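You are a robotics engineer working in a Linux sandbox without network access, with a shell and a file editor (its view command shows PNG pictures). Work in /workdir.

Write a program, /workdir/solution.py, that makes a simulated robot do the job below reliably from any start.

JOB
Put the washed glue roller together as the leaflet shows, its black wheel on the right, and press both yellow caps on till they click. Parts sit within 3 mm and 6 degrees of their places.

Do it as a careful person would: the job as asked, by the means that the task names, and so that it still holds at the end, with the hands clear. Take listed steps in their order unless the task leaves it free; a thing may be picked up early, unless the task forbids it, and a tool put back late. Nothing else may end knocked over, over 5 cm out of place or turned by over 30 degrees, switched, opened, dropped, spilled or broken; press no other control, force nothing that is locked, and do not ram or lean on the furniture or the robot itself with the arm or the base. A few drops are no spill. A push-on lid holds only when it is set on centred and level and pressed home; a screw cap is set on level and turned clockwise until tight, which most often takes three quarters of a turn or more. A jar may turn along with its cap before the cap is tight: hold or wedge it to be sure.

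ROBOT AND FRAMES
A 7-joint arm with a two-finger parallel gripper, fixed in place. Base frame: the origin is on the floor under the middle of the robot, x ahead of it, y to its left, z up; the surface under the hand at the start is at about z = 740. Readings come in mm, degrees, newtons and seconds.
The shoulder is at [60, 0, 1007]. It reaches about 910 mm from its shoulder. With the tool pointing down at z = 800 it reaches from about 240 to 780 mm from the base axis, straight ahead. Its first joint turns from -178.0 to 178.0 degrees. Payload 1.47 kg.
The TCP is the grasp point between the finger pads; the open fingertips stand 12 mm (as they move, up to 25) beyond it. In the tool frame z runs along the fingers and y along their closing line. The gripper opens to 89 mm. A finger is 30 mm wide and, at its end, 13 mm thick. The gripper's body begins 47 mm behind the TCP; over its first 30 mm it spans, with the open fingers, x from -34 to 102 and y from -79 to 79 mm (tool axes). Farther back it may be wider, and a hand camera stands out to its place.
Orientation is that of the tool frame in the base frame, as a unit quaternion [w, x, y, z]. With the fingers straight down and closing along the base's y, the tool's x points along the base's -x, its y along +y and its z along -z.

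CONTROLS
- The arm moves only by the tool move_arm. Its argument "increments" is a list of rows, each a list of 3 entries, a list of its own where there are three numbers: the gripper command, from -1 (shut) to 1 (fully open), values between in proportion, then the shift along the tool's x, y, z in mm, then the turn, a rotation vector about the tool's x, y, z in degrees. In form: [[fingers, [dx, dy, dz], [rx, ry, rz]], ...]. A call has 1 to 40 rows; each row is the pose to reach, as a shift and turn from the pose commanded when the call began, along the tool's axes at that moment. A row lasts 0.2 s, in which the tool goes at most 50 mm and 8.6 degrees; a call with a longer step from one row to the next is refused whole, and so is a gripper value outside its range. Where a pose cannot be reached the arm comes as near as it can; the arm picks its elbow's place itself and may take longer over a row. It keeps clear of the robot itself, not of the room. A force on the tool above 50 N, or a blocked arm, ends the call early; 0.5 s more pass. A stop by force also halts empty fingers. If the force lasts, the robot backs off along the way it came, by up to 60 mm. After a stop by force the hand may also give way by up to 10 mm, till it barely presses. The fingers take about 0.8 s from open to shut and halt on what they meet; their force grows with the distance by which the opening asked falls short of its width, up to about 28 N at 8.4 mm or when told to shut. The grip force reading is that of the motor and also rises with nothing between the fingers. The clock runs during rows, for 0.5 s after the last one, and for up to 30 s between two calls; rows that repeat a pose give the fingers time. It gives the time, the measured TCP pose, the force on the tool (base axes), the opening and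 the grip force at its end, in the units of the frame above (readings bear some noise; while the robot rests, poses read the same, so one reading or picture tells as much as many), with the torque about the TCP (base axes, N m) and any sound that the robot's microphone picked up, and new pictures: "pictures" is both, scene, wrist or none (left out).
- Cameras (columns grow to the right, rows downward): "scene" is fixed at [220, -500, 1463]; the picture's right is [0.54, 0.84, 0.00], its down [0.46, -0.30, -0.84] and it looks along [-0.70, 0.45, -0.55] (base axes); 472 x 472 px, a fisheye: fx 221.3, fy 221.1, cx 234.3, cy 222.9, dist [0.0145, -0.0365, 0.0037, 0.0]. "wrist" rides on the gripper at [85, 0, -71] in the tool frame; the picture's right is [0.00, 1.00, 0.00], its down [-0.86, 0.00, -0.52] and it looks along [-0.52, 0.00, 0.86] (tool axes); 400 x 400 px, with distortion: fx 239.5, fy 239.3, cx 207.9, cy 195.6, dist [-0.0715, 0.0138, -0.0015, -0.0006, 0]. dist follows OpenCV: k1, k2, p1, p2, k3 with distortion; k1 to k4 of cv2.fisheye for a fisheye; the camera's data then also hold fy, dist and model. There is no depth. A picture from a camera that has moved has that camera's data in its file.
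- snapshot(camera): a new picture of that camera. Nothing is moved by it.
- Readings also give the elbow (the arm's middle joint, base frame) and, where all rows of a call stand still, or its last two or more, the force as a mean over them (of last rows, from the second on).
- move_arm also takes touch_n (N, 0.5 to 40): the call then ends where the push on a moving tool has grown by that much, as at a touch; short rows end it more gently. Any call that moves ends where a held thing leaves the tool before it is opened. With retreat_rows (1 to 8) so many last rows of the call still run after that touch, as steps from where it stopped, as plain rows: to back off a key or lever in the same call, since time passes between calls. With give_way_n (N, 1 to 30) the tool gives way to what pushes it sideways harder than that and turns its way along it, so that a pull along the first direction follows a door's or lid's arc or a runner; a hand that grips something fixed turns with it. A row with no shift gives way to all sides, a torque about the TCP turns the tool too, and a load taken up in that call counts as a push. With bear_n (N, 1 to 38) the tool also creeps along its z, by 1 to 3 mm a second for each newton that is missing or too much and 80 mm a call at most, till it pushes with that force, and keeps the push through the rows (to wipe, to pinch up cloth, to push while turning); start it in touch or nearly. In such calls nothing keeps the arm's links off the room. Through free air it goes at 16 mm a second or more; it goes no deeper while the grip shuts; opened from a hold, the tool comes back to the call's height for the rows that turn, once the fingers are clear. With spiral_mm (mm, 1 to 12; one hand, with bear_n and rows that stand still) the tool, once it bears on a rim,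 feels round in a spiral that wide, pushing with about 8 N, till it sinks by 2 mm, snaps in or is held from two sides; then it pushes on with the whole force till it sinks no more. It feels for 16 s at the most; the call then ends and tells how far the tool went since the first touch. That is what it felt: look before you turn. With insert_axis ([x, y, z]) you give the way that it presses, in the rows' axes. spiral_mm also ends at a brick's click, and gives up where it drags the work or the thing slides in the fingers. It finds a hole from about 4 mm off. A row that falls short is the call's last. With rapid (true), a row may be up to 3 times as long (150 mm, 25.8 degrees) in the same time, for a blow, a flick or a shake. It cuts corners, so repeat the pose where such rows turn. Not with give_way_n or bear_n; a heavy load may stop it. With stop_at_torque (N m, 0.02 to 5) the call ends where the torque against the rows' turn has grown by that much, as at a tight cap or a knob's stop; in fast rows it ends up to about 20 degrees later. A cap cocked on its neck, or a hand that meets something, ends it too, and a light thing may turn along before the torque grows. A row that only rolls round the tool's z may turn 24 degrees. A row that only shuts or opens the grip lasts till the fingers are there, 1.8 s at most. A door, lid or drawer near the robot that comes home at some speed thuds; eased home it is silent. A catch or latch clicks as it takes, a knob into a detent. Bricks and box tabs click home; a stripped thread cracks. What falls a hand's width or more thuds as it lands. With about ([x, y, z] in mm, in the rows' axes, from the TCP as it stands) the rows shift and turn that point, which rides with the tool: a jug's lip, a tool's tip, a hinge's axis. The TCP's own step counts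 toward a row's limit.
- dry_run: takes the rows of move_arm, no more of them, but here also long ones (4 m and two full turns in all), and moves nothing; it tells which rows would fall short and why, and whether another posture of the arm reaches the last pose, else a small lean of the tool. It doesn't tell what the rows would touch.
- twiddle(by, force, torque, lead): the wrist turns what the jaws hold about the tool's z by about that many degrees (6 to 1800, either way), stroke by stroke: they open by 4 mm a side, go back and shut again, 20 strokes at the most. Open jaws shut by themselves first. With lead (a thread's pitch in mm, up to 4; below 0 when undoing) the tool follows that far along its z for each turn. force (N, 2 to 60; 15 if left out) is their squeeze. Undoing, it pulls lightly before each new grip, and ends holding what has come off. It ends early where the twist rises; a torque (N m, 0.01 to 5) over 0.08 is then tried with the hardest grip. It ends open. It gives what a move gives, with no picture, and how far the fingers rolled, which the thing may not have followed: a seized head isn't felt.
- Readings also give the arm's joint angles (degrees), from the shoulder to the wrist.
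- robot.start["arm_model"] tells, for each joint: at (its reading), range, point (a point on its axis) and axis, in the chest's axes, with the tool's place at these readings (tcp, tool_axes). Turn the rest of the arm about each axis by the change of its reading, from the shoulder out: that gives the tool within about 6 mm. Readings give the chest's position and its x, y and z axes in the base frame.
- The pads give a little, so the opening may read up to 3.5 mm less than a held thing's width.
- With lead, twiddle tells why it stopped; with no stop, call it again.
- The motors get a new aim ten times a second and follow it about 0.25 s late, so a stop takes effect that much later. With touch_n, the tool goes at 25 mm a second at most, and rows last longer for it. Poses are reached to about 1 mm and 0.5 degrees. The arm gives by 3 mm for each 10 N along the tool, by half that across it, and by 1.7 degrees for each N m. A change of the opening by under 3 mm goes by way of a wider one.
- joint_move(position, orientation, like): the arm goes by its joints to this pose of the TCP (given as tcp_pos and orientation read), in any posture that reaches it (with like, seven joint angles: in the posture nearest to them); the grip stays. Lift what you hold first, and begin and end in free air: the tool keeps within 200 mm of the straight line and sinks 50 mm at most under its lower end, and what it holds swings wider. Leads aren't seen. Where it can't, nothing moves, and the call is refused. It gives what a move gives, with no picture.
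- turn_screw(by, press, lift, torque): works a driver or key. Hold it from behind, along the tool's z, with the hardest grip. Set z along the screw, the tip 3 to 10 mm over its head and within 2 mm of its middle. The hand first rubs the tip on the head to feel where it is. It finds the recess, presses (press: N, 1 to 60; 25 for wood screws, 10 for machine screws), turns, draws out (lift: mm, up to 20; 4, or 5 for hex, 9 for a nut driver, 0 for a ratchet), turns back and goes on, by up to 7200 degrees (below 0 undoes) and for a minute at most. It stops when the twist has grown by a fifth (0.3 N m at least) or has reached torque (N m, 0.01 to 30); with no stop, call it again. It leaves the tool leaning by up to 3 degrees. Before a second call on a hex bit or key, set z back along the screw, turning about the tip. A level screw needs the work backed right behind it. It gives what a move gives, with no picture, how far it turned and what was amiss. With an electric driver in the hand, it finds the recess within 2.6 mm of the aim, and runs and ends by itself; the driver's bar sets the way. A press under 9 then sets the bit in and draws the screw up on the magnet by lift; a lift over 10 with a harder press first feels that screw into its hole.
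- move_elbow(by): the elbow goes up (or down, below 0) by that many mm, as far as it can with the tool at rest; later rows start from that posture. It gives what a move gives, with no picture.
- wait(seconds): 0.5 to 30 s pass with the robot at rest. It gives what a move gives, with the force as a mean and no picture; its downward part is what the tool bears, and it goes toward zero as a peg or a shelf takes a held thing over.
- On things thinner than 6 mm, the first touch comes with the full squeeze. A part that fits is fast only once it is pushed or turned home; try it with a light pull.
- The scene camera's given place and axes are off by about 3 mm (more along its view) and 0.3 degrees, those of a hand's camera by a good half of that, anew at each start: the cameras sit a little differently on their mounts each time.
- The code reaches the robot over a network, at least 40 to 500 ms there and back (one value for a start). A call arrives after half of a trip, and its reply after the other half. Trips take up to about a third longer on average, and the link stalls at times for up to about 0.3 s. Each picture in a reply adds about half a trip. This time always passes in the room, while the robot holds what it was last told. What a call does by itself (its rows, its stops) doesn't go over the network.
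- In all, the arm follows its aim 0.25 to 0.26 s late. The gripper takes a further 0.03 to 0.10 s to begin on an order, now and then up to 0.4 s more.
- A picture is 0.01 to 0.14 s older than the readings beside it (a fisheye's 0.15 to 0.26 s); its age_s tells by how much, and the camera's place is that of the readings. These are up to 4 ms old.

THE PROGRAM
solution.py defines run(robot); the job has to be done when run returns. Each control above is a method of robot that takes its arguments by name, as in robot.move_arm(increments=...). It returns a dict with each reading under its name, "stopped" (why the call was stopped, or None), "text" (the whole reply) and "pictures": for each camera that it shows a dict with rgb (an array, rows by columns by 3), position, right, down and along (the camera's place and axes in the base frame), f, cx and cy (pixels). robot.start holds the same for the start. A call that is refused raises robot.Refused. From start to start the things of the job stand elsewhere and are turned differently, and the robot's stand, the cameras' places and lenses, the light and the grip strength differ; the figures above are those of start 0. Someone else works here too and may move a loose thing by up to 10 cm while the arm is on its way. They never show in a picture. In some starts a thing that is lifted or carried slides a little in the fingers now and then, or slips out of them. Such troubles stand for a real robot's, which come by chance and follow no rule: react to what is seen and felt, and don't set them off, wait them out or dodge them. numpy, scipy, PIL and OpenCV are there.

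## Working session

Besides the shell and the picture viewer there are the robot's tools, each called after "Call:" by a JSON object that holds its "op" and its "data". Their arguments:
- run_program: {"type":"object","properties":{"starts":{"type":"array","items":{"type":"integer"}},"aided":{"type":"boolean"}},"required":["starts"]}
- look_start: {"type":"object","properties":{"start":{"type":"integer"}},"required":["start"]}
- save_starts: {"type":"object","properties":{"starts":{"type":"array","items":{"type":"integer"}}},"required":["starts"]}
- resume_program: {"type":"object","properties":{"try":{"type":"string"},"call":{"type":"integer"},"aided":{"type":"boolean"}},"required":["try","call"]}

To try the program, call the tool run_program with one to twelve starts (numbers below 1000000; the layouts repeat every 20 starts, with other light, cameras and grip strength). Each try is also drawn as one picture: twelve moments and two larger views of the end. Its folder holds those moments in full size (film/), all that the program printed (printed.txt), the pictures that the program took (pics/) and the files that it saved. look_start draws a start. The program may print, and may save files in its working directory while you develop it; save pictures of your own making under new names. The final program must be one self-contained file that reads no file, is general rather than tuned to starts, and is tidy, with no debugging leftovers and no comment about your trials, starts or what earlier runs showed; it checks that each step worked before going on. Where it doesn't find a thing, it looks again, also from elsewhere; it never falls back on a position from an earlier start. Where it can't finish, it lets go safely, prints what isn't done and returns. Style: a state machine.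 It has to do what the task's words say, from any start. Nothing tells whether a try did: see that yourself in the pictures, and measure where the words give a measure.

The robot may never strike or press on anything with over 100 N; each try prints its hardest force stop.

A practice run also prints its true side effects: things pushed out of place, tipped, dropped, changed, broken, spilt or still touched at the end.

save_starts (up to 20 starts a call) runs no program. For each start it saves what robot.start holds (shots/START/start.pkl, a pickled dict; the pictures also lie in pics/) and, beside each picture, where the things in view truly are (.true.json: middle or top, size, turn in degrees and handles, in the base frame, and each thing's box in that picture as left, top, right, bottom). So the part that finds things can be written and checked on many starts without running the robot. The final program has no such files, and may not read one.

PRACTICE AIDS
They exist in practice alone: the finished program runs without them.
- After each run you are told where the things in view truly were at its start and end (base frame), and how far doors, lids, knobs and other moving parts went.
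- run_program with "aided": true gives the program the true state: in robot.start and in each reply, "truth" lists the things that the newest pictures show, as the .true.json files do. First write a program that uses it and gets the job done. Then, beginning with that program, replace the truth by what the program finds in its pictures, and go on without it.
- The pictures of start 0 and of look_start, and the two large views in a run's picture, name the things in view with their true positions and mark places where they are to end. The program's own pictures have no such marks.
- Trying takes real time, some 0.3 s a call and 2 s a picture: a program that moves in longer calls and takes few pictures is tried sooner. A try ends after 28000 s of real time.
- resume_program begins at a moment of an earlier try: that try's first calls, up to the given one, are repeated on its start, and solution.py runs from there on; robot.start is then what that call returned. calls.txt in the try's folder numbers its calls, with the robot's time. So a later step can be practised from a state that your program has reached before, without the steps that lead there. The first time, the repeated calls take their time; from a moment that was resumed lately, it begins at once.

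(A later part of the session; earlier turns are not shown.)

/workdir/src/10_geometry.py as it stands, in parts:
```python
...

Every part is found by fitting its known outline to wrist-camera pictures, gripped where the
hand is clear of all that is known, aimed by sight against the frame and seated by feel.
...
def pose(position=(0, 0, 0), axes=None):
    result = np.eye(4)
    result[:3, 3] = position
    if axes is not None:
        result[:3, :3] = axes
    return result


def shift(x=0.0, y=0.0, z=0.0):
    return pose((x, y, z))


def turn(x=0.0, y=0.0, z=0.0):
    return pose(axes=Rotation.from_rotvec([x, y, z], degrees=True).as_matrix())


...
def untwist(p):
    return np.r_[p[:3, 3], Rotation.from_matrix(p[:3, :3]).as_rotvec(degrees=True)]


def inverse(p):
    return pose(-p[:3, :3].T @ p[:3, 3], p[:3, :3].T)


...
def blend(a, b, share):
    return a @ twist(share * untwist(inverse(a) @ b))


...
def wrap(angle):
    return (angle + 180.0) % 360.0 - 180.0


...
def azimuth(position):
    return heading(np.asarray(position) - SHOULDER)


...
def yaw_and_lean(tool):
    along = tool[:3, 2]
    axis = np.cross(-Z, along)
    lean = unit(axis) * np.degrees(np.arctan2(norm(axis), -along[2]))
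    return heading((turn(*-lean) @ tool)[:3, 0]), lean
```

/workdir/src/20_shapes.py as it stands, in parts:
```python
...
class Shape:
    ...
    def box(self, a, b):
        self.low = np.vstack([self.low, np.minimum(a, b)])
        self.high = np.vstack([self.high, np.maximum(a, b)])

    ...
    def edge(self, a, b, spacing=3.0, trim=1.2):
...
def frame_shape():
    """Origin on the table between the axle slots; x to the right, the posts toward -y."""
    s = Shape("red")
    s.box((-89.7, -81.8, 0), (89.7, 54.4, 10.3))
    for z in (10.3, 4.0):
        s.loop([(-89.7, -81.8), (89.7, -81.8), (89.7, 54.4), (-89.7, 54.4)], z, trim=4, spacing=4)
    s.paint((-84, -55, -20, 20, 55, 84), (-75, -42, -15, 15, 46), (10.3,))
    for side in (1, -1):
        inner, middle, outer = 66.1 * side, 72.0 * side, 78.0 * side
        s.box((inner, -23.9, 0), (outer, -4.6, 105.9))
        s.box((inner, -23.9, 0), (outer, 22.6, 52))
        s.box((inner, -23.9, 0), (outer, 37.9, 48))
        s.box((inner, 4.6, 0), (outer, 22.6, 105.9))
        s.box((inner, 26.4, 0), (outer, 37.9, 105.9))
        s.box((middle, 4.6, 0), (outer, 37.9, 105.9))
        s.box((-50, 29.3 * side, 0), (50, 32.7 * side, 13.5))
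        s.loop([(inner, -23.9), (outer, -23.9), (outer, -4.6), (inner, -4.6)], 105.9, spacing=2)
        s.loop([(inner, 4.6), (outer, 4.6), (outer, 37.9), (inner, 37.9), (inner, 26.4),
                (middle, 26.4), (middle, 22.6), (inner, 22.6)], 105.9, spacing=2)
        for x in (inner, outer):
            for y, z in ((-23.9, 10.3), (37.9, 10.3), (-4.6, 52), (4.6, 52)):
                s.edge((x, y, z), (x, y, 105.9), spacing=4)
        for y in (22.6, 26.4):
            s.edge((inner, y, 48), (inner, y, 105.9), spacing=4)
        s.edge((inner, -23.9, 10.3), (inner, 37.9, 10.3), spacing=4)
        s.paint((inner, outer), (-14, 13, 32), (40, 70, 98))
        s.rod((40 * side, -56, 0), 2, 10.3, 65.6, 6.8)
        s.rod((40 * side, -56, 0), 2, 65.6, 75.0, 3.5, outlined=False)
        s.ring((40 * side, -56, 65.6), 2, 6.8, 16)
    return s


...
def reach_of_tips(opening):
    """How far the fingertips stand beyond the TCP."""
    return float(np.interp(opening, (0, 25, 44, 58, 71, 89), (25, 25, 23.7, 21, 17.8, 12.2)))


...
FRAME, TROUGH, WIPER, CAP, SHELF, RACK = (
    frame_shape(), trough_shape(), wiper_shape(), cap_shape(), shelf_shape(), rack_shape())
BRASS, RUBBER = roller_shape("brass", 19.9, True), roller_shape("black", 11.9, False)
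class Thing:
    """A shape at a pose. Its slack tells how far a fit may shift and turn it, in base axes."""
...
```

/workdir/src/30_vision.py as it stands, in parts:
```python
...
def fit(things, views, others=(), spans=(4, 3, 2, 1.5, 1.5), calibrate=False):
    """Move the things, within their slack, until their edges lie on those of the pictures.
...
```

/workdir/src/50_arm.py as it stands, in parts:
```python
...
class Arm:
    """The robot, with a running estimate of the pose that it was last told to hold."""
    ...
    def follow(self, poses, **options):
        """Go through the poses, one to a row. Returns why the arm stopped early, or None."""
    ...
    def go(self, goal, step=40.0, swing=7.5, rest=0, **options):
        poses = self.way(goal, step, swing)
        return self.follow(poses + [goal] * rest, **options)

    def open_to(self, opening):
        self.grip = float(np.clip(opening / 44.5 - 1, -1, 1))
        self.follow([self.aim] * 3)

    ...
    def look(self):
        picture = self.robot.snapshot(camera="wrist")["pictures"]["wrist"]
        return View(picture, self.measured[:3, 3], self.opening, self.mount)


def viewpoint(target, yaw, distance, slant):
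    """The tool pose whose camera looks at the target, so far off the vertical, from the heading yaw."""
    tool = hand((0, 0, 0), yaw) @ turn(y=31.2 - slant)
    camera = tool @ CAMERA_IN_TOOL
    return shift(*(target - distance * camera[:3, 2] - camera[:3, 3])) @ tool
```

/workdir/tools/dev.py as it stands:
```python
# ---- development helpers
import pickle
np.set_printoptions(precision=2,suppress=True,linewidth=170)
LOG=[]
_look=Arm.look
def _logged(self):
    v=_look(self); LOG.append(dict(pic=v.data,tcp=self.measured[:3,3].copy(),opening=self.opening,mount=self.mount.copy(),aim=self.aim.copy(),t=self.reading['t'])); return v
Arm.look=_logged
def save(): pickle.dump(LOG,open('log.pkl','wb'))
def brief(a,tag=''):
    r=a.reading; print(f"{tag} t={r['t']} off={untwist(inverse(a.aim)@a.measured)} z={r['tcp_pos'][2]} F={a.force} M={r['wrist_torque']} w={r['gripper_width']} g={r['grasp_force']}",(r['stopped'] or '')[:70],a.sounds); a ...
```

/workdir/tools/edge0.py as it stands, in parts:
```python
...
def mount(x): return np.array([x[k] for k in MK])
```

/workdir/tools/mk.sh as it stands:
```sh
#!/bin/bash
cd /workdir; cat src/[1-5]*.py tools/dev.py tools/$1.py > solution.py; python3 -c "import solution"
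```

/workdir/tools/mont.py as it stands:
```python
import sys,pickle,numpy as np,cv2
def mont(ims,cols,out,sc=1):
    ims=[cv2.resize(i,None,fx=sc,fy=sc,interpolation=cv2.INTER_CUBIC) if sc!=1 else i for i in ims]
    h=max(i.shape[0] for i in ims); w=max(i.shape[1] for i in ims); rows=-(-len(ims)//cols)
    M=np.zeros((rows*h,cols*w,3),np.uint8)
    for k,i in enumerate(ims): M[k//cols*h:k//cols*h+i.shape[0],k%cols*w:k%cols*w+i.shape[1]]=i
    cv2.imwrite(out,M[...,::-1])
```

```bash
cd /workdir; cat >> tools/dev.py <<'E'
SHAPES={'roller frame':(FRAME,shift(0,14,-53)),'glue trough':(TROUGH,shift()),'glue wiper':(WIPER,shift()),'brass roller':(BRASS,shift(x=-9)),'rubber roller':(RUBBER,shift()),'feed shelf':(SHELF,shift()),'bearing cap':(CAP,shift())}
def truths(tr,name):
    return [Thing(SHAPES[name][0],shift(*t['centre'])@turn(z=t['yaw'])@SHAPES[name][1]) for t in tr if t['name']==name]
E
cat > tools/exlib.py <<'E'
def grasp(tip,yaw,tilt,width): return shift(*tip)@turn(z=yaw)@turn(x=180)@turn(y=tilt)@shift(z=-reach_of_tips(width))
def relyaw(T): return wrap(yaw_and_lean(T)[0]-azimuth(T[:3,3]))
def raised(T,z): T=T.copy(); T[2,3]=z; return T
def travel(a,goal,z=930):
    a.go(raised(a.aim,max(z,a.aim[2,3]))); a.go(raised(goal,max(z,goal[2,3]))); a.go(goal,rest=1)
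def calibrate(a,F):
    a.go(raised(a.aim,1000)); vs=[]
    for yaw,sl in ((120,31),(45,10),(-30,31),(-110,15)):
        a.go(viewpoint(F.position+Z*50,yaw+azimuth(F.position),225,sl),rest=1); vs.append(a.look())
    fit([F],vs,spans=(8,6,4,3,2,1.5,1.5),calibrate=True); print('mount',a.mount,F.support,untwist(F.pose))
def pick(a,P,G,width,extra=16,others=()):
    P.pose=min((P.pose@t for t in P.shape.twins[:2]),key=lambda p:abs(relyaw(p@G)))
    a.open_to(89); travel(a,shift(z=75)@P.pose@G); v=a.look(); fit([P],[v],others,spans=(8,6,4,3,2,1.5,1.5)); print('pick',untwist(P.pose),P.support,P.seen)
    a.aim=blend(a.aim,v.tool,.6)
    a.open_to(width+extra); a.go(shift(z=25)@P.pose@G); a.go(P.pose@G,step=5,touch_n=5); brief(a,'down')
    a.open_to(0); brief(a,'shut'); H=inverse(a.measured)@P.pose; H0=inverse(G)
    a.go(shift(z=50)@a.aim,step=10,rest=3); brief(a,'lifted')
    v=a.look(); P.pose=v.tool@H; P.slack=(3,3,3,3,3,3); fit([P],[v],spans=(8,6,4,3,2,1.5,1.5)); H=inverse(v.tool)@P.pose
    print('held',untwist(inverse(H0)@H),P.support,P.seen); return H
def sight(a,F,P,H,seat,others=()):
    v=a.look(); f=Thing(FRAME,F.pose,(3,3,1,.08,.08,1)); P.pose=v.tool@H; P.slack=(2,2,2,2,2,2)
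    fit([f,P],[v],[Thing(s,F.pose@p) for s,p in others]); H=inverse(v.tool)@P.pose; F.pose=f.pose
    print('  sight',untwist(inverse(f.pose@seat)@P.pose),'sup %.2f %d %.2f %d'%(f.support,f.seen,P.support,P.seen),'frame',untwist(f.pose)[[0,1,2,5]])
    a.aim=blend(a.aim,v.tool,.6)
    return H
def over(a,F,P,H,seat,lift,others=(),sym=True):
    if sym: seat=min((seat@t for t in P.shape.twins[:2]),key=lambda s:abs(relyaw(F.pose@s@inverse(H))))
    travel(a,shift(z=lift+8)@F.pose@seat@inverse(H),z=950)
    for k in range(2):
        H=sight(a,F,P,H,seat,others); a.go(shift(z=lift)@F.pose@seat@inverse(H),rest=1)
    return sight(a,F,P,H,seat,others),seat
E
cat > tools/ex5.py <<'E'
exec(open('/workdir/tools/exlib.py').read())
def run(robot):
    a=Arm(robot); tr=robot.start['truth']
    F,=truths(tr,'roller frame'); calibrate(a,F)
    P,=truths(tr,'glue trough')
    H=pick(a,P,grasp((0,0,-1),0,14,56),56)
    H,seat=over(a,F,P,H,shift(z=24),100)
    a.go(shift(z=20)@F.pose@seat@inverse(H),step=5,touch_n=4); brief(a,'in'); H=sight(a,F,P,H,seat)
    a.go(shift(z=-3)@F.pose@seat@inverse(H),step=2,touch_n=4); brief(a,'seat'); H=sight(a,F,P,H,seat)
    a.open_to(68); brief(a,'open'); a.go(shift(z=110)@a.aim,step=10,touch_n=8); brief(a,'out')
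    done=[(TROUGH,seat)]
    P,=truths(tr,'glue wiper')
    H=pick(a,P,grasp((0,0,3),0,0,3),3,extra=20)
    H,seat=over(a,F,P,H,shift(0,24.5,74),62,done)
    a.go(shift(z=45)@F.pose@seat@inverse(H),step=1.5,touch_n=2); brief(a,'in'); H=sight(a,F,P,H,seat,done)
    if a.reading['stopped']:
        a.follow([a.aim]*5,bear_n=8,spiral_mm=3); print(a.reading['text']); brief(a,'spiral'); a.aim=a.measured;H=sight(a,F,P,H,seat,done)
    save()
E
tools/mk.sh ex5
```

```text
(no output)
```

Call:
{"op": "run_program", "data": {"starts": [5], "aided": true}}

```text
start 5: the program ran to its end; ended at 100 s after 63 calls; force stops 0; side effects: gr wiper is still touched; picture: runs/007_start5/film.png
truly, at the start (base frame, mm): roller frame middle [389.0, -26.0, 793.0], turned -97.0 degrees; glue trough middle [336.0, 273.0, 754.0], turned 69.0 degrees; glue wiper middle [498.0, -240.0, 774.0], turned -90.0 degrees; brass roller middle [344.0, -249.0, 778.0], turned -90.0 degrees; rubber roller middle [424.0, -240.0, 774.0], turned -90.0 degrees; feed shelf middle [507.0, 288.0, 745.0], turned -85.0 degrees; bearing cap middle [439.0, 217.0, 750.0], turned -69.0 degrees; bearing cap middle [467.0, 143.0, 750.0], turned -132.0 degrees; roller leaflet middle [686.0, 55.0, 873.0], turned -93.0 degrees
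truly, at the end (base frame, mm): roller frame middle [389.0, -26.0, 793.0], turned -97.0 degrees; glue trough middle [402.0, -27.0, 766.0], turned 83.0 degrees; glue wiper middle [427.0, -31.0, 814.0], turned 83.0 degrees; brass roller middle [344.0, -249.0, 778.0], turned -90.0 degrees; rubber roller middle [424.0, -240.0, 774.0], turned -90.0 degrees; feed shelf middle [507.0, 288.0, 745.0], turned -85.0 degrees; bearing cap middle [439.0, 217.0, 750.0], turned -69.0 degrees; bearing cap middle [467.0, 143.0, 750.0], turned -132.0 degrees; roller leaflet middle [686.0, 55.0, 873.0], turned -93.0 degrees
1.35  0.41 -0.03  0.3   0.1 ] z=786.5 F=[-0.5 -0.3  0.1] M=[0.06, -0.05, 0.02] w=55.8 g=20.8 stopped in row 11: the force on the tool changed by as much as was ask 
  sight [ 2.61 -0.72  3.88  0.02 -0.25 -0.12] sup 0.27 216 0.81 140 frame [402.6  -28.52 739.54 -96.98]
open t=58.4 off=[ 0.33  0.59  0.19  0.25 -0.59  0.12] z=786.5 F=[-0.04  0.18  0.01] M=[0.01, 0.01, 0.01] w=67.9 g=0.0  
out t=63.4 off=[-0.21  0.07 -2.5   0.35 -0.51 -0.03] z=899.0 F=[0.  0.3 0. ] M=[0.01, -0.01, -0.01] w=67.9 g=0.1  
pick [ 498.06 -240.41  774.04   -0.      0.01  -89.94] 0.9756098 246
down t=77.5 off=[ 1.29 -0.43  1.44  0.01  0.    0.06] z=800.6 F=[ 0.3  0.3 -0.2] M=[0.01, 0.02, -0.01] w=23.8 g=0.1  
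shut t=79.1 off=[ 1.49 -0.23  1.24 -0.15  0.    0.06] z=800.8 F=[-0.6  -0.49  0.12] M=[-0.01, 0.02, -0.01] w=2.8 g=18.0  
lifted t=81.3 off=[1.58 0.67 1.84 0.01 0.   0.06] z=850.2 F=[0.18 0.22 0.01] M=[-0.02, 0.0, 0.04] w=2.8 g=18.2  
held [-1.95 -0.16  0.73  0.3  -0.01  0.1 ] 1.0 66
  sight [-0.35 -1.24 67.44  0.26 -0.43  0.24] sup 0.90 377 1.00 66 frame [402.59 -27.77 739.97 -97.09]
  sight [-1.23 -0.27 60.11 -0.    0.13  0.34] sup 0.93 377 0.99 67 frame [402.29 -28.24 740.55 -97.03]
  sight [-0.4  -0.79 63.3  -0.03  0.27 -0.11] sup 0.93 379 0.97 67 frame [402.25 -27.03 740.11 -97.12]
in t=94.0 off=[-1.1   0.7   0.09  0.2  -0.18 -0.  ] z=898.6 F=[-0.2  0.4 -0.7] M=[0.02, -0.01, 0.02] w=2.8 g=18.0 stopped in row 6: the force on the tool changed by as much as was aske 
  sight [-0.7  -0.61 56.58  0.01  0.37 -0.24] sup 0.94 380 1.00 69 frame [402.82 -28.13 739.78 -97.01]
t: 99.8
tcp_pos: [427.2, -29.2, 842.3]
orientation: [0.0, 0.749, 0.663, -0.001]
wrist_force: [-1.2, 0.9, 1.3]
mean force: [-0.57, 0.17, 1.61]
wrist_torque: [-0.08, 0.02, -0.01]
gripper_width: 2.8
grasp_force: 17.6
joint angles: [8.1, -7.4, -12.7, 147.9, -2.9, 39.4, -85.3]
elbow: [73.0, -10.6, 1306.5]
joints allow a turn about the tool's z of: [260.0, -90.0]
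the tool went since the first touch: [-0.2, 0.6, -56.5]
chest position: [0.8, -0.6, 1006.2]
chest axes: [[1.0, 0.0, 0.0], [0.0, 1.0, 0.0], [0.0, 0.0, 1.0]]
stopped in row 5: it sank and bears again, or is held from two sides; the commanded pose is now the measured one
spiral t=99.8 off=[ 0.24 -0.31 56.43  0.54  0.21 -0.44] z=842.3 F=[-0.57  0.17  1.61] M=[-0.08, 0.02, -0.01] w=2.8 g=17.6 stopped in row 5: it sank and bears again, or is held from two sides;  
  sight [-0.41 -0.48 -1.13  0.35  0.45  0.62] sup 0.88 362 0.98 51 frame [402.08 -27.58 739.7  -97.14]
```

```bash
cd /workdir; head -14 runs/007_start5/printed.txt | cut -c1-190; cat > tools/show.py <<'E'
import sys;sys.path.insert(0,'/workdir/tools')
from mont import *
import glob
d=glob.glob(f'/workdir/runs/{int(sys.argv[1]):03d}_*')[0]
fs=sorted(glob.glob(d+'/pics/*wrist.png'))[1:]
ids=eval(sys.argv[2]) if len(sys.argv)>2 else range(len(fs))
ims=[]
for i in ids:
    im=cv2.imread(fs[i])[...,::-1][:355].copy(); cv2.putText(im,str(i%len(fs)),(3,14),0,.5,(255,255,0)); ims.append(im)
cols=int(sys.argv[3]) if len(sys.argv)>3 else 4
print(len(fs),'pictures'); mont(ims,cols,'/workdir/out/a.png',float(sys.argv[4]) if len(sys.argv)>4 else 1)
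E
python3 tools/show.py 7 "[4,5,8,9,10,11,15,17]"
```

```text
mount [-0.58  2.15 -0.76 -0.2   0.01  0.15] 0.8969796 [402.02 -27.61 739.91   0.07  -0.02 -96.96]
pick [336.12 272.51 753.95  -0.    -0.    68.93] 1.0 206
down t=36.5 off=[-0.11  0.99 -0.55 -0.02 -0.11 -0.31] z=774.2 F=[-0.3  0.  -0.7] M=[0.04, 0.02, 0.02] w=72.1 g=0.1  
shut t=38.1 off=[-0.27  0.84 -0.59 -0.02 -0.11 -0.31] z=774.2 F=[0.21 0.07 0.1 ] M=[-0.03, 0.01, 0.06] w=55.8 g=20.8  
lifted t=40.2 off=[-0.51  3.03 -0.13  0.24 -0.33 -0.11] z=823.7 F=[ 0.31 -0.16 -0.64] M=[0.03, -0.01, 0.0] w=55.8 g=20.8  
held [ 0.98  0.2  -0.73 -0.62  0.73  0.21] 0.76097304 153
  sight [ -1.35  -3.85 111.31   0.01  -0.66   0.06] sup 0.81 136 0.68 153 frame [401.6  -27.32 739.79 -97.13]
  sight [  0.14  -0.59 100.44  -0.39  -0.46   0.06] sup 0.84 121 0.76 153 frame [401.88 -27.72 739.97 -97.1 ]
  sight [  0.23  -0.56 100.48  -0.26  -0.24   0.07] sup 0.82 117 0.75 153 frame [401.81 -27.71 739.84 -97.11]
in t=53.8 off=[-1.49  0.38  0.17 -0.19 -0.17 -0.13] z=803.1 F=[ 0.9  0.  -1. ] M=[-0.01, 0.02, 0.01] w=55.8 g=20.5  
  sight [-0.59  0.26 19.6  -0.36 -0.2  -0.19] sup 0.73 270 0.81 154 frame [402.29 -28.45 739.69 -96.93]
seat t=56.8 off=[ 1.83  1.35  0.41 -0.03  0.3   0.1 ] z=786.5 F=[-0.5 -0.3  0.1] M=[0.06, -0.05, 0.02] w=55.8 g=20.8 stopped in row 11: the force on the tool changed by as much as was ask 
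  sight [ 2.61 -0.72  3.88  0.02 -0.25 -0.12] sup 0.27 216 0.81 140 frame [402.6  -28.52 739.54 -96.98]
open t=58.4 off=[ 0.33  0.59  0.19  0.25 -0.59  0.12] z=786.5 F=[-0.04  0.18  0.01] M=[0.01, 0.01, 0.01] w=67.9 g=0.0  
18 pictures
```

View /workdir/out/a.png

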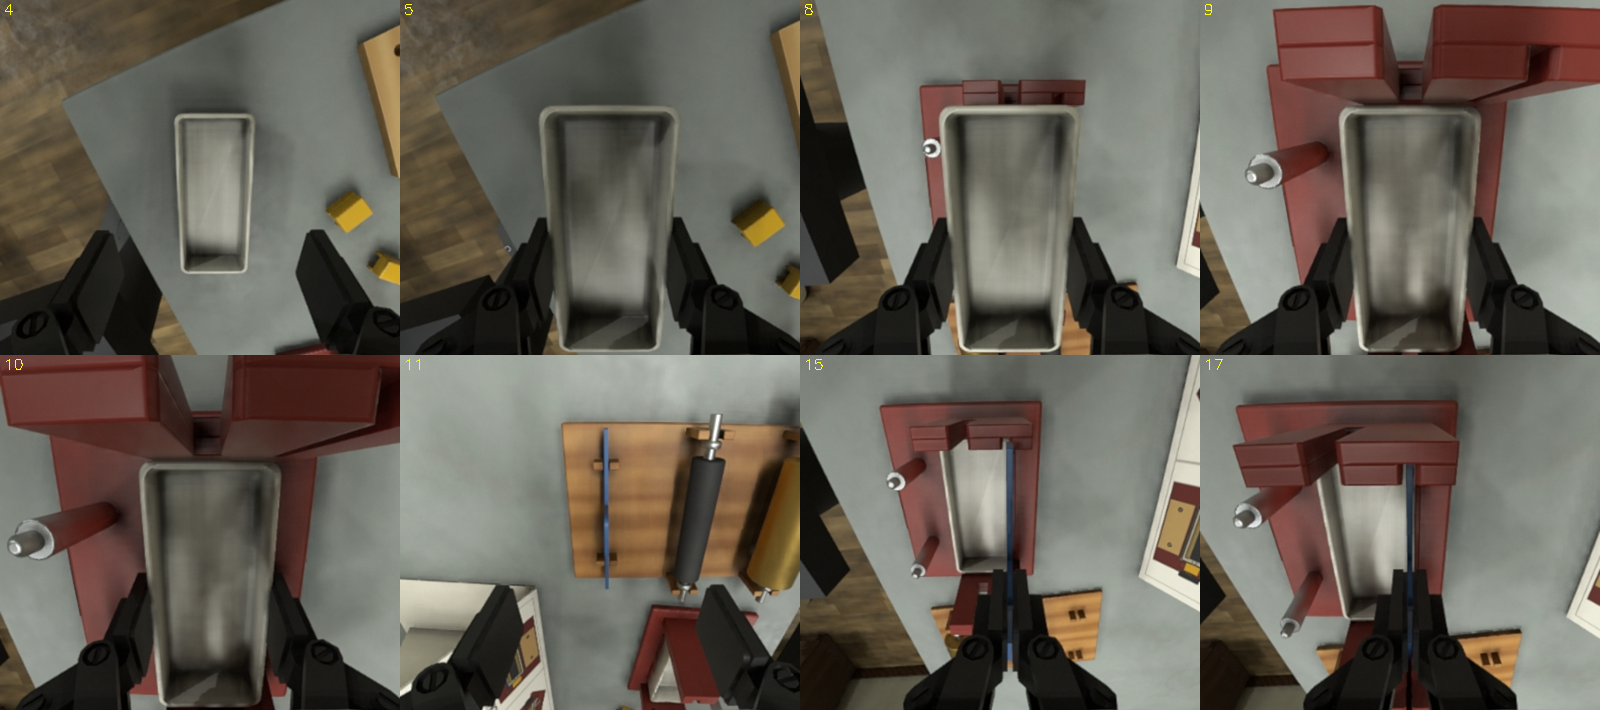

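```bash
cd /workdir; python3 - <<'E'
import re
s=open('src/20_shapes.py').read()
s=s.replace("""    s.box((-89.7, -81.8, 0), (89.7, 54.4, 10.3))
""","""    s.box((-89.7, -81.8, 0), (89.7, 54.4, 10.3))
    s.box((-86, -78, 0), (86, 50.5, 12))
""").replace("(-75, -42, -15, 15, 46), (10.3,))","(-75, -42, -15, 15, 46), (12,))").replace("32.7 * side, 13.5)","32.7 * side, 15)")
s=s.replace("((-23.9, 10.3), (37.9, 10.3),","((-23.9, 12), (37.9, 12),").replace("s.edge((inner, -23.9, 10.3), (inner, 37.9, 10.3)","s.edge((inner, -23.9, 12), (inner, 37.9, 12)").replace("2, 10.3, 65.6","2, 12, 65.6")
open('src/20_shapes.py','w').write(s)
E
cat > tools/ex6.py <<'E'
exec(open('/workdir/tools/exlib.py').read())
def run(robot):
    a=Arm(robot); a.grip=-1; a.mount[:]=[-0.58,2.15,-0.76,-0.2,0.01,0.15]
    F=Thing(FRAME,shift(402,-27.6,740)@turn(z=-97))
    a.open_to(14); a.go(shift(z=110)@a.aim,step=10,touch_n=8); brief(a,'out')
    done=[(TROUGH,shift(z=26)),(WIPER,shift(0,24.5,74))]
    P=Thing(BRASS,shift(344,-240,778)@turn(z=-90))
    H=pick(a,P,grasp((36,0,-5),180,10,40),40)
    H,seat=over(a,F,P,H,shift(z=56),62,done)
    a.go(shift(z=24)@F.pose@seat@inverse(H),step=2,touch_n=4,rest=3); brief(a,'in'); H=sight(a,F,P,H,seat,done)
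    a.open_to(48); print(a.reading['text'][-200:]); brief(a,'open'); a.go(shift(z=90)@a.aim,step=10,touch_n=8); brief(a,'out'); a.look()
    done+=[(BRASS,seat)]
    P=Thing(RUBBER,shift(424,-240,774)@turn(z=-90))
    H=pick(a,P,grasp((36,0,-5),180,10,24),24)
    H,seat=over(a,F,P,H,shift(z=88),30,done)
    a.go(shift(z=-3)@F.pose@seat@inverse(H),step=2,touch_n=4); brief(a,'in'); H=sight(a,F,P,H,seat,done)
    a.open_to(32); brief(a,'open'); a.go(shift(z=70)@a.aim,step=10,touch_n=8); brief(a,'out'); a.look()
    done+=[(RUBBER,seat)]
    for x,y,yaw,side in((439,217,-69,1),(467,143,-132,-1)):
        P=Thing(CAP,shift(x,y,750)@turn(z=yaw))
        H=pick(a,P,grasp((0,0,-3),90,0,20),20)
        H,seat=over(a,F,P,H,shift(72*side,0,108),13,done)
        a.go(shift(z=-3)@F.pose@seat@inverse(H),step=1.5,touch_n=4); brief(a,'in'); H=sight(a,F,P,H,seat,done)
        if side>0: a.follow([a.aim]*5,bear_n=20,spiral_mm=3)
        else: a.follow([a.aim]*8,bear_n=10)
        print(a.reading['text'][-420:]); a.aim=a.measured; brief(a,'spiral'); H=sight(a,F,P,H,seat,done)
        a.open_to(30); brief(a,'open'); a.go(shift(z=25)@a.aim,step=10,touch_n=8); a.open_to(0); a.look()
        a.go(shift(z=-25)@a.aim,step=1.5,touch_n=4); brief(a,'top')
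        a.follow([a.aim]*10,bear_n=30); print(a.reading['text'][-300:]); brief(a,'press'); a.aim=a.measured
        a.go(shift(z=50)@a.aim); a.look()
        done+=[(CAP,seat)]
    P=Thing(SHELF,shift(507,288,745)@turn(z=-85))
    H=pick(a,P,grasp((0,0,-2.5),0,0,48),48)
    H,seat=over(a,F,P,H,shift(0,-56,71),16,done)
    a.go(shift(z=-3)@F.pose@seat@inverse(H),step=1.5,touch_n=4); brief(a,'in'); H=sight(a,F,P,H,seat,done)
    a.follow([a.aim]*5,bear_n=8,spiral_mm=3);print(a.reading['text'][-300:]); a.aim=a.measured; brief(a,'spiral'); H=sight(a,F,P,H,seat,done)
    a.open_to(54); brief(a,'open'); a.go(shift(z=110)@a.aim,step=10,touch_n=8); a.open_to(89); a.look()
    save()
E
tools/mk.sh ex6
```

```text
(no output)
```

Call:
{"op": "resume_program", "data": {"try": "007_start5", "call": 62}}

```text
start 5: the program ran to its end; ended at 288 s after 141 calls; force stops 0; side effects: none; picture: runs/008_start5/film.png
truly, at the start (base frame, mm): roller frame middle [389.0, -26.0, 793.0], turned -97.0 degrees; glue trough middle [336.0, 273.0, 754.0], turned 69.0 degrees; glue wiper middle [498.0, -240.0, 774.0], turned -90.0 degrees; brass roller middle [344.0, -249.0, 778.0], turned -90.0 degrees; rubber roller middle [424.0, -240.0, 774.0], turned -90.0 degrees; feed shelf middle [507.0, 288.0, 745.0], turned -85.0 degrees; bearing cap middle [439.0, 217.0, 750.0], turned -69.0 degrees; bearing cap middle [467.0, 143.0, 750.0], turned -132.0 degrees; roller leaflet middle [686.0, 55.0, 873.0], turned -93.0 degrees
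truly, at the end (base frame, mm): roller frame middle [389.0, -26.0, 793.0], turned -97.0 degrees; glue trough middle [403.0, -27.0, 766.0], turned 83.0 degrees; glue wiper middle [426.0, -31.0, 814.0], turned 83.0 degrees; brass roller middle [401.0, -36.0, 796.0], turned -97.0 degrees; rubber roller middle [401.0, -28.0, 828.0], turned 83.0 degrees; feed shelf middle [347.0, -20.0, 811.0], turned -97.0 degrees; bearing cap middle [393.0, -99.0, 849.0], turned -97.0 degrees; bearing cap middle [411.0, 44.0, 849.0], turned -98.0 degrees; roller leaflet middle [686.0, 55.0, 873.0], turned -93.0 degrees
16 -0.16 -0.2  -0.24 -0.  ] z=870.6 F=[ 0.04  0.04 -0.18] M=[-0.01, 0.0, -0.02] w=29.9 g=0.1  
top t=244.0 off=[-0.48  1.25 -0.11  0.37 -0.4   0.  ] z=885.8 F=[ 0.  -0.5  0.3] M=[0.0, -0.01, -0.01] w=0.0 g=16.8 stopped in row 8: the force on the tool changed by as much as was aske 
er_width: 0.0
grasp_force: 15.5
joint angles: [0.6, -15.3, 5.4, 147.7, 4.2, 47.3, 11.7]
elbow: [33.8, 4.4, 1305.2]
joints allow a turn about the tool's z of: [170.0, -230.0]
chest position: [-1.0, -0.3, 1006.3]
chest axes: [[1.0, 0.0, 0.0008], [0.0, 1.0, 0.0001], [-0.0008, -0.0001, 1.0]]
heard: snap
press t=246.7 off=[ 0.6   0.58  3.02 -0.1  -0.47  0.35] z=882.7 F=[-10.92  -2.54  26.52] M=[-0.13, 0.48, -0.18] w=0.0 g=15.5  
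pick [505.54 286.85 744.94  -0.     0.    94.76] 0.9883721 172
down t=259.8 off=[ 0.11 -3.14  4.56 -0.25  0.07 -0.02] z=760.8 F=[ 0.7  0.8 -0.2] M=[-0.04, 0.0, -0.01] w=63.9 g=0.1  
shut t=261.3 off=[ 0.2  -1.83  1.66 -0.08  0.08 -0.19] z=763.7 F=[-0.88  0.65  2.18] M=[-0.03, 0.03, -0.05] w=47.9 g=20.4  
lifted t=263.5 off=[ 1.5  -1.82  4.86 -0.08  0.08 -0.19] z=810.5 F=[-0.21  0.11 -0.31] M=[0.01, 0.02, 0.01] w=47.9 g=20.9  
held [-0.65 -0.06  1.38 -0.12  0.38  0.11] 0.8938818 142
  sight [ 1.68  6.52 17.62  0.08 -0.36 -0.55] sup 0.59 153 1.00 142 frame [403.88 -27.81 740.63 -97.08]
  sight [-0.56  1.   14.53 -0.39  0.07  0.06] sup 0.57 178 0.96 142 frame [404.16 -28.67 740.26 -96.93]
  sight [ 0.27 -0.11 14.68  0.13  0.32 -0.11] sup 0.68 174 0.96 142 frame [404.35 -28.21 740.44 -96.85]
in t=273.6 off=[1.16 2.73 0.05 0.21 0.01 0.01] z=838.9 F=[ 0.6  0.4 -0.4] M=[-0.02, 0.0, 0.02] w=47.9 g=21.3 stopped in row 8: the force on the tool changed by as much as was aske 
  sight [ 0.54 -1.77  8.41 -0.02  0.15 -0.  ] sup 0.71 166 0.99 142 frame [404.47 -27.97 740.65 -96.89]
 the tool's z of: [310.0, -130.0]
the tool went since the first touch: [-4.2, 0.8, -9.0]
chest position: [0.4, 0.5, 1007.3]
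chest axes: [[1.0, 0.0, 0.0], [0.0, 1.0, 0.0], [0.0, 0.0, 1.0]]
stopped in row 5: it sank and bears again, or is held from two sides; the commanded pose is now the measured one
spiral t=279.2 off=[0. 0. 0. 0. 0. 0.] z=830.4 F=[-0.71 -0.35  6.53] M=[0.02, 0.01, 0.01] w=47.9 g=20.5 stopped in row 5: it sank and bears again, or is held from two sides;  
  sight [ 0.62  1.78  0.27  0.06  0.25 -0.16] sup 0.54 169 0.91 142 frame [403.52 -28.68 740.06 -96.83]
open t=280.8 off=[ 0.12  0.01 -0.28 -0.06 -0.04  0.01] z=830.4 F=[-0.2   0.07 -0.05] M=[-0.01, -0.01, -0.02] w=53.9 g=0.0
```

```bash
cd /workdir; ls runs; grep -v -e '^chest' -e '^joint' -e '^elbow' runs/008*/printed.txt | sed 's/off=\[[^]]*\]//; s/frame \[.*//' | cut -c1-190
```

```text
002_start1
003_start5
004_start5
005_start5
006_start5
007_start5
008_start5
out t=105.4  z=952.5 F=[ 0.  -0.2 -0.3] M=[-0.01, 0.01, 0.0] w=14.1 g=0.0  
pick [ 343.85 -240.22  777.84   -0.     -0.    -89.91] 0.80142397 182
down t=115.7  z=796.8 F=[ 0.1 -0.3 -0.2] M=[-0.02, -0.02, 0.0] w=55.6 g=0.0  
shut t=117.3  z=797.2 F=[ 0.12  0.16 -0.13] M=[0.07, 0.0, -0.03] w=39.5 g=20.4  
lifted t=119.5  z=846.0 F=[-0.25  0.08 -3.13] M=[-0.07, -0.01, 0.01] w=39.5 g=20.6  
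held [ 1.74  0.24 -0.94 -0.27 -0.38 -0.22] 0.92727274 110
  sight [-0.91 -4.45 71.37 -0.22  0.4   0.38] sup 0.94 265 0.83 109 
  sight [-0.72 -1.7  61.2   0.14  0.06 -0.16] sup 0.94 261 0.85 109 
  sight [-0.38  0.83 61.67  0.07 -0.02 -0.13] sup 0.93 253 0.87 110 
in t=128.9  z=862.0 F=[-0.4 -0.8 -3.5] M=[-0.13, 0.02, 0.04] w=39.5 g=21.2 stopped in row 10: the force on the tool changed by as much as was ask 
  sight [-0.68  0.75 47.31  0.08  0.04  0.01] sup 0.92 283 0.84 98 
4.6, -103.6]
open t=130.5  z=862.3 F=[ 0.01 -0.18 -0.42] M=[0.01, -0.01, 0.01] w=48.0 g=0.0  
out t=134.7  z=953.0 F=[ 0.5 -0.3  0.3] M=[0.02, -0.03, -0.01] w=48.7 g=0.0  
pick [ 424.12 -239.11  773.97   -0.      0.     89.99] 0.85056376 137
down t=149.0  z=793.2 F=[-0.2  0.6 -0.2] M=[0.01, 0.01, 0.01] w=40.2 g=0.0  
shut t=150.4  z=792.1 F=[-2.49  0.03  0.34] M=[0.04, 0.1, -0.03] w=23.8 g=20.9  
lifted t=152.6  z=843.1 F=[ 0.24  0.48 -1.34] M=[0.04, 0.0, -0.03] w=23.8 g=20.7  
held [-1.26  0.03  0.88 -0.41 -0.2  -0.06] 0.939759 83
  sight [ 0.09  0.46 37.98  0.01 -0.48 -0.05] sup 0.97 285 0.94 82 
  sight [ 0.39  0.88 29.82  0.04  0.21 -0.06] sup 0.94 286 0.93 83 
  sight [-0.05 -0.38 31.13  0.12  0.78 -0.15] sup 0.97 283 0.91 83 
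in t=166.5  z=863.7 F=[-0.8  0.2 -0.4] M=[-0.08, 0.04, 0.01] w=23.8 g=21.2 stopped in row 8: the force on the tool changed by as much as was aske 
  sight [-0.26  0.5  18.2  -0.04  0.33  0.16] sup 0.93 269 0.90 79 
open t=168.2  z=864.2 F=[ 0.09  0.16 -0.33] M=[-0.03, 0.02, -0.01] w=32.1 g=0.0  
out t=171.6  z=936.3 F=[ 0.3 -1.   0.1] M=[0.02, -0.01, 0.0] w=32.1 g=0.1  
pick [440.53 217.15 749.94   0.    -0.   -67.87] 0.8699787 102
down t=182.6  z=772.2 F=[ 0.5 -0.7  0.5] M=[0.01, -0.03, 0.04] w=36.0 g=0.1  
shut t=184.2  z=772.3 F=[-0.17 -0.1   0.01] M=[0.03, -0.04, 0.01] w=19.3 g=21.2  
lifted t=186.4  z=821.8 F=[-0.05 -0.12 -0.17] M=[-0.03, -0.01, -0.01] w=19.3 g=20.6  
held [ 0.04  0.43 -1.66  0.62 -0.4   0.23] 1.0 49
  sight [-0.55  1.19 23.29 -0.49 -0.35 -0.39] sup 0.80 325 0.98 49 
  sight [ 0.11 -0.28 13.3   0.17 -0.22 -0.11] sup 0.78 281 0.98 49 
  sight [ 1.06 -0.63 13.45  0.02  0.18 -0.14] sup 0.78 294 0.96 49 
in t=196.4  z=872.3 F=[1.2 1.3 1.1] M=[0.01, -0.03, 0.02] w=19.3 g=21.0 stopped in row 9: the force on the tool changed by as much as was aske 
  sight [ 0.39 -0.13  2.99  0.67  0.4  -0.  ] sup 0.84 257 0.81 43 
s: [-9.1, -15.4, -7.4, 149.8, -3.0, 45.9, -7.1]
the tool went since the first touch: [0.6, 0.7, -1.0]
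heard: snap
stopped in row 5: it sank and bears again, or is held from two sides; the commanded pose is now the measured one
spiral t=199.0  z=870.8 F=[-1.57  1.54 10.41] M=[0.03, -0.03, 0.0] w=19.3 g=20.9 stopped in row 5: it sank and bears again, or is held from two sides;  
  sight [ 0.07  0.04  1.31  0.47 -0.2  -0.08] sup 0.77 238 0.97 38 
open t=200.6  z=870.8 F=[-0.07 -0.29  0.28] M=[-0.01, 0.05, 0.02] w=29.4 g=0.0  
top t=206.6  z=883.3 F=[-0.2 -0.1  0.7] M=[-0.01, -0.04, -0.03] w=0.0 g=17.0 stopped in row 11: the force on the tool changed by as much as was ask 
06]
gripper_width: 0.0
grasp_force: 14.8
press t=209.2  z=883.0 F=[-13.3    3.49  27.43] M=[0.11, 0.3, 0.06] w=0.0 g=14.8  
pick [ 466.92  143.73  749.94    0.      0.   -131.72] 0.95098037 102
down t=220.9  z=767.5 F=[ 0.2  0.5 -0.4] M=[0.03, -0.02, 0.0] w=35.4 g=0.1  
shut t=222.5  z=767.5 F=[-0.07 -0.03 -0.39] M=[0.0, -0.05, 0.0] w=19.6 g=21.0  
lifted t=224.7  z=817.3 F=[ 0.03 -0.38  0.17] M=[-0.01, -0.01, -0.01] w=19.6 g=20.9  
held [-0.81 -0.35  3.59  0.75 -2.57 -0.06] 0.788637 66
  sight [-0.93 -2.42 16.05 -1.34  0.22  1.19] sup 0.65 275 0.75 58 
  sight [-0.68  0.35 10.97  0.36  0.44  0.46] sup 0.68 273 0.51 76 
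  sight [ 0.82  0.35 11.56  0.33 -0.18  0.01] sup 0.70 297 0.66 64 
in t=234.1  z=872.0 F=[ 0.6  1.5 -0.7] M=[0.03, -0.02, 0.06] w=19.6 g=20.8 stopped in row 7: the force on the tool changed by as much as was aske 
  sight [-0.36  0.69  4.63  0.29 -0.06 -0.13] sup 0.67 229 0.66 48 
 [-0.016, 0.997, -0.074, 0.004]
wrist_force: [-5.5, 2.9, 10.0]
mean force: [-4.1, 2.43, 9.49]
wrist_torque: [0.05, 0.06, 0.05]
gripper_width: 19.6
grasp_force: 21.0
spiral t=236.6  z=870.5 F=[-4.1   2.43  9.49] M=[0.05, 0.06, 0.05] w=19.6 g=21.0  
  sight [-0.14  0.59  3.64  0.42  0.04  0.09] sup 0.66 230 0.69 47 
open t=238.6  z=870.6 F=[ 0.04  0.04 -0.18] M=[-0.01, 0.0, -0.02] w=29.9 g=0.1  
top t=244.0  z=885.8 F=[ 0.  -0.5  0.3] M=[0.0, -0.01, -0.01] w=0.0 g=16.8 stopped in row 8: the force on the tool changed by as much as was aske 
er_width: 0.0
grasp_force: 15.5
heard: snap
press t=246.7  z=882.7 F=[-10.92  -2.54  26.52] M=[-0.13, 0.48, -0.18] w=0.0 g=15.5  
pick [505.54 286.85 744.94  -0.     0.    94.76] 0.9883721 172
down t=259.8  z=760.8 F=[ 0.7  0.8 -0.2] M=[-0.04, 0.0, -0.01] w=63.9 g=0.1  
shut t=261.3  z=763.7 F=[-0.88  0.65  2.18] M=[-0.03, 0.03, -0.05] w=47.9 g=20.4  
lifted t=263.5  z=810.5 F=[-0.21  0.11 -0.31] M=[0.01, 0.02, 0.01] w=47.9 g=20.9  
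held [-0.65 -0.06  1.38 -0.12  0.38  0.11] 0.8938818 142
  sight [ 1.68  6.52 17.62  0.08 -0.36 -0.55] sup 0.59 153 1.00 142 
  sight [-0.56  1.   14.53 -0.39  0.07  0.06] sup 0.57 178 0.96 142 
  sight [ 0.27 -0.11 14.68  0.13  0.32 -0.11] sup 0.68 174 0.96 142 
in t=273.6  z=838.9 F=[ 0.6  0.4 -0.4] M=[-0.02, 0.0, 0.02] w=47.9 g=21.3 stopped in row 8: the force on the tool changed by as much as was aske 
  sight [ 0.54 -1.77  8.41 -0.02  0.15 -0.  ] sup 0.71 166 0.99 142 
 the tool's z of: [310.0, -130.0]
the tool went since the first touch: [-4.2, 0.8, -9.0]
stopped in row 5: it sank and bears again, or is held from two sides; the commanded pose is now the measured one
spiral t=279.2  z=830.4 F=[-0.71 -0.35  6.53] M=[0.02, 0.01, 0.01] w=47.9 g=20.5 stopped in row 5: it sank and bears again, or is held from two sides;  
  sight [ 0.62  1.78  0.27  0.06  0.25 -0.16] sup 0.54 169 0.91 142 
open t=280.8  z=830.4 F=[-0.2   0.07 -0.05] M=[-0.01, -0.01, -0.02] w=53.9 g=0.0  
```

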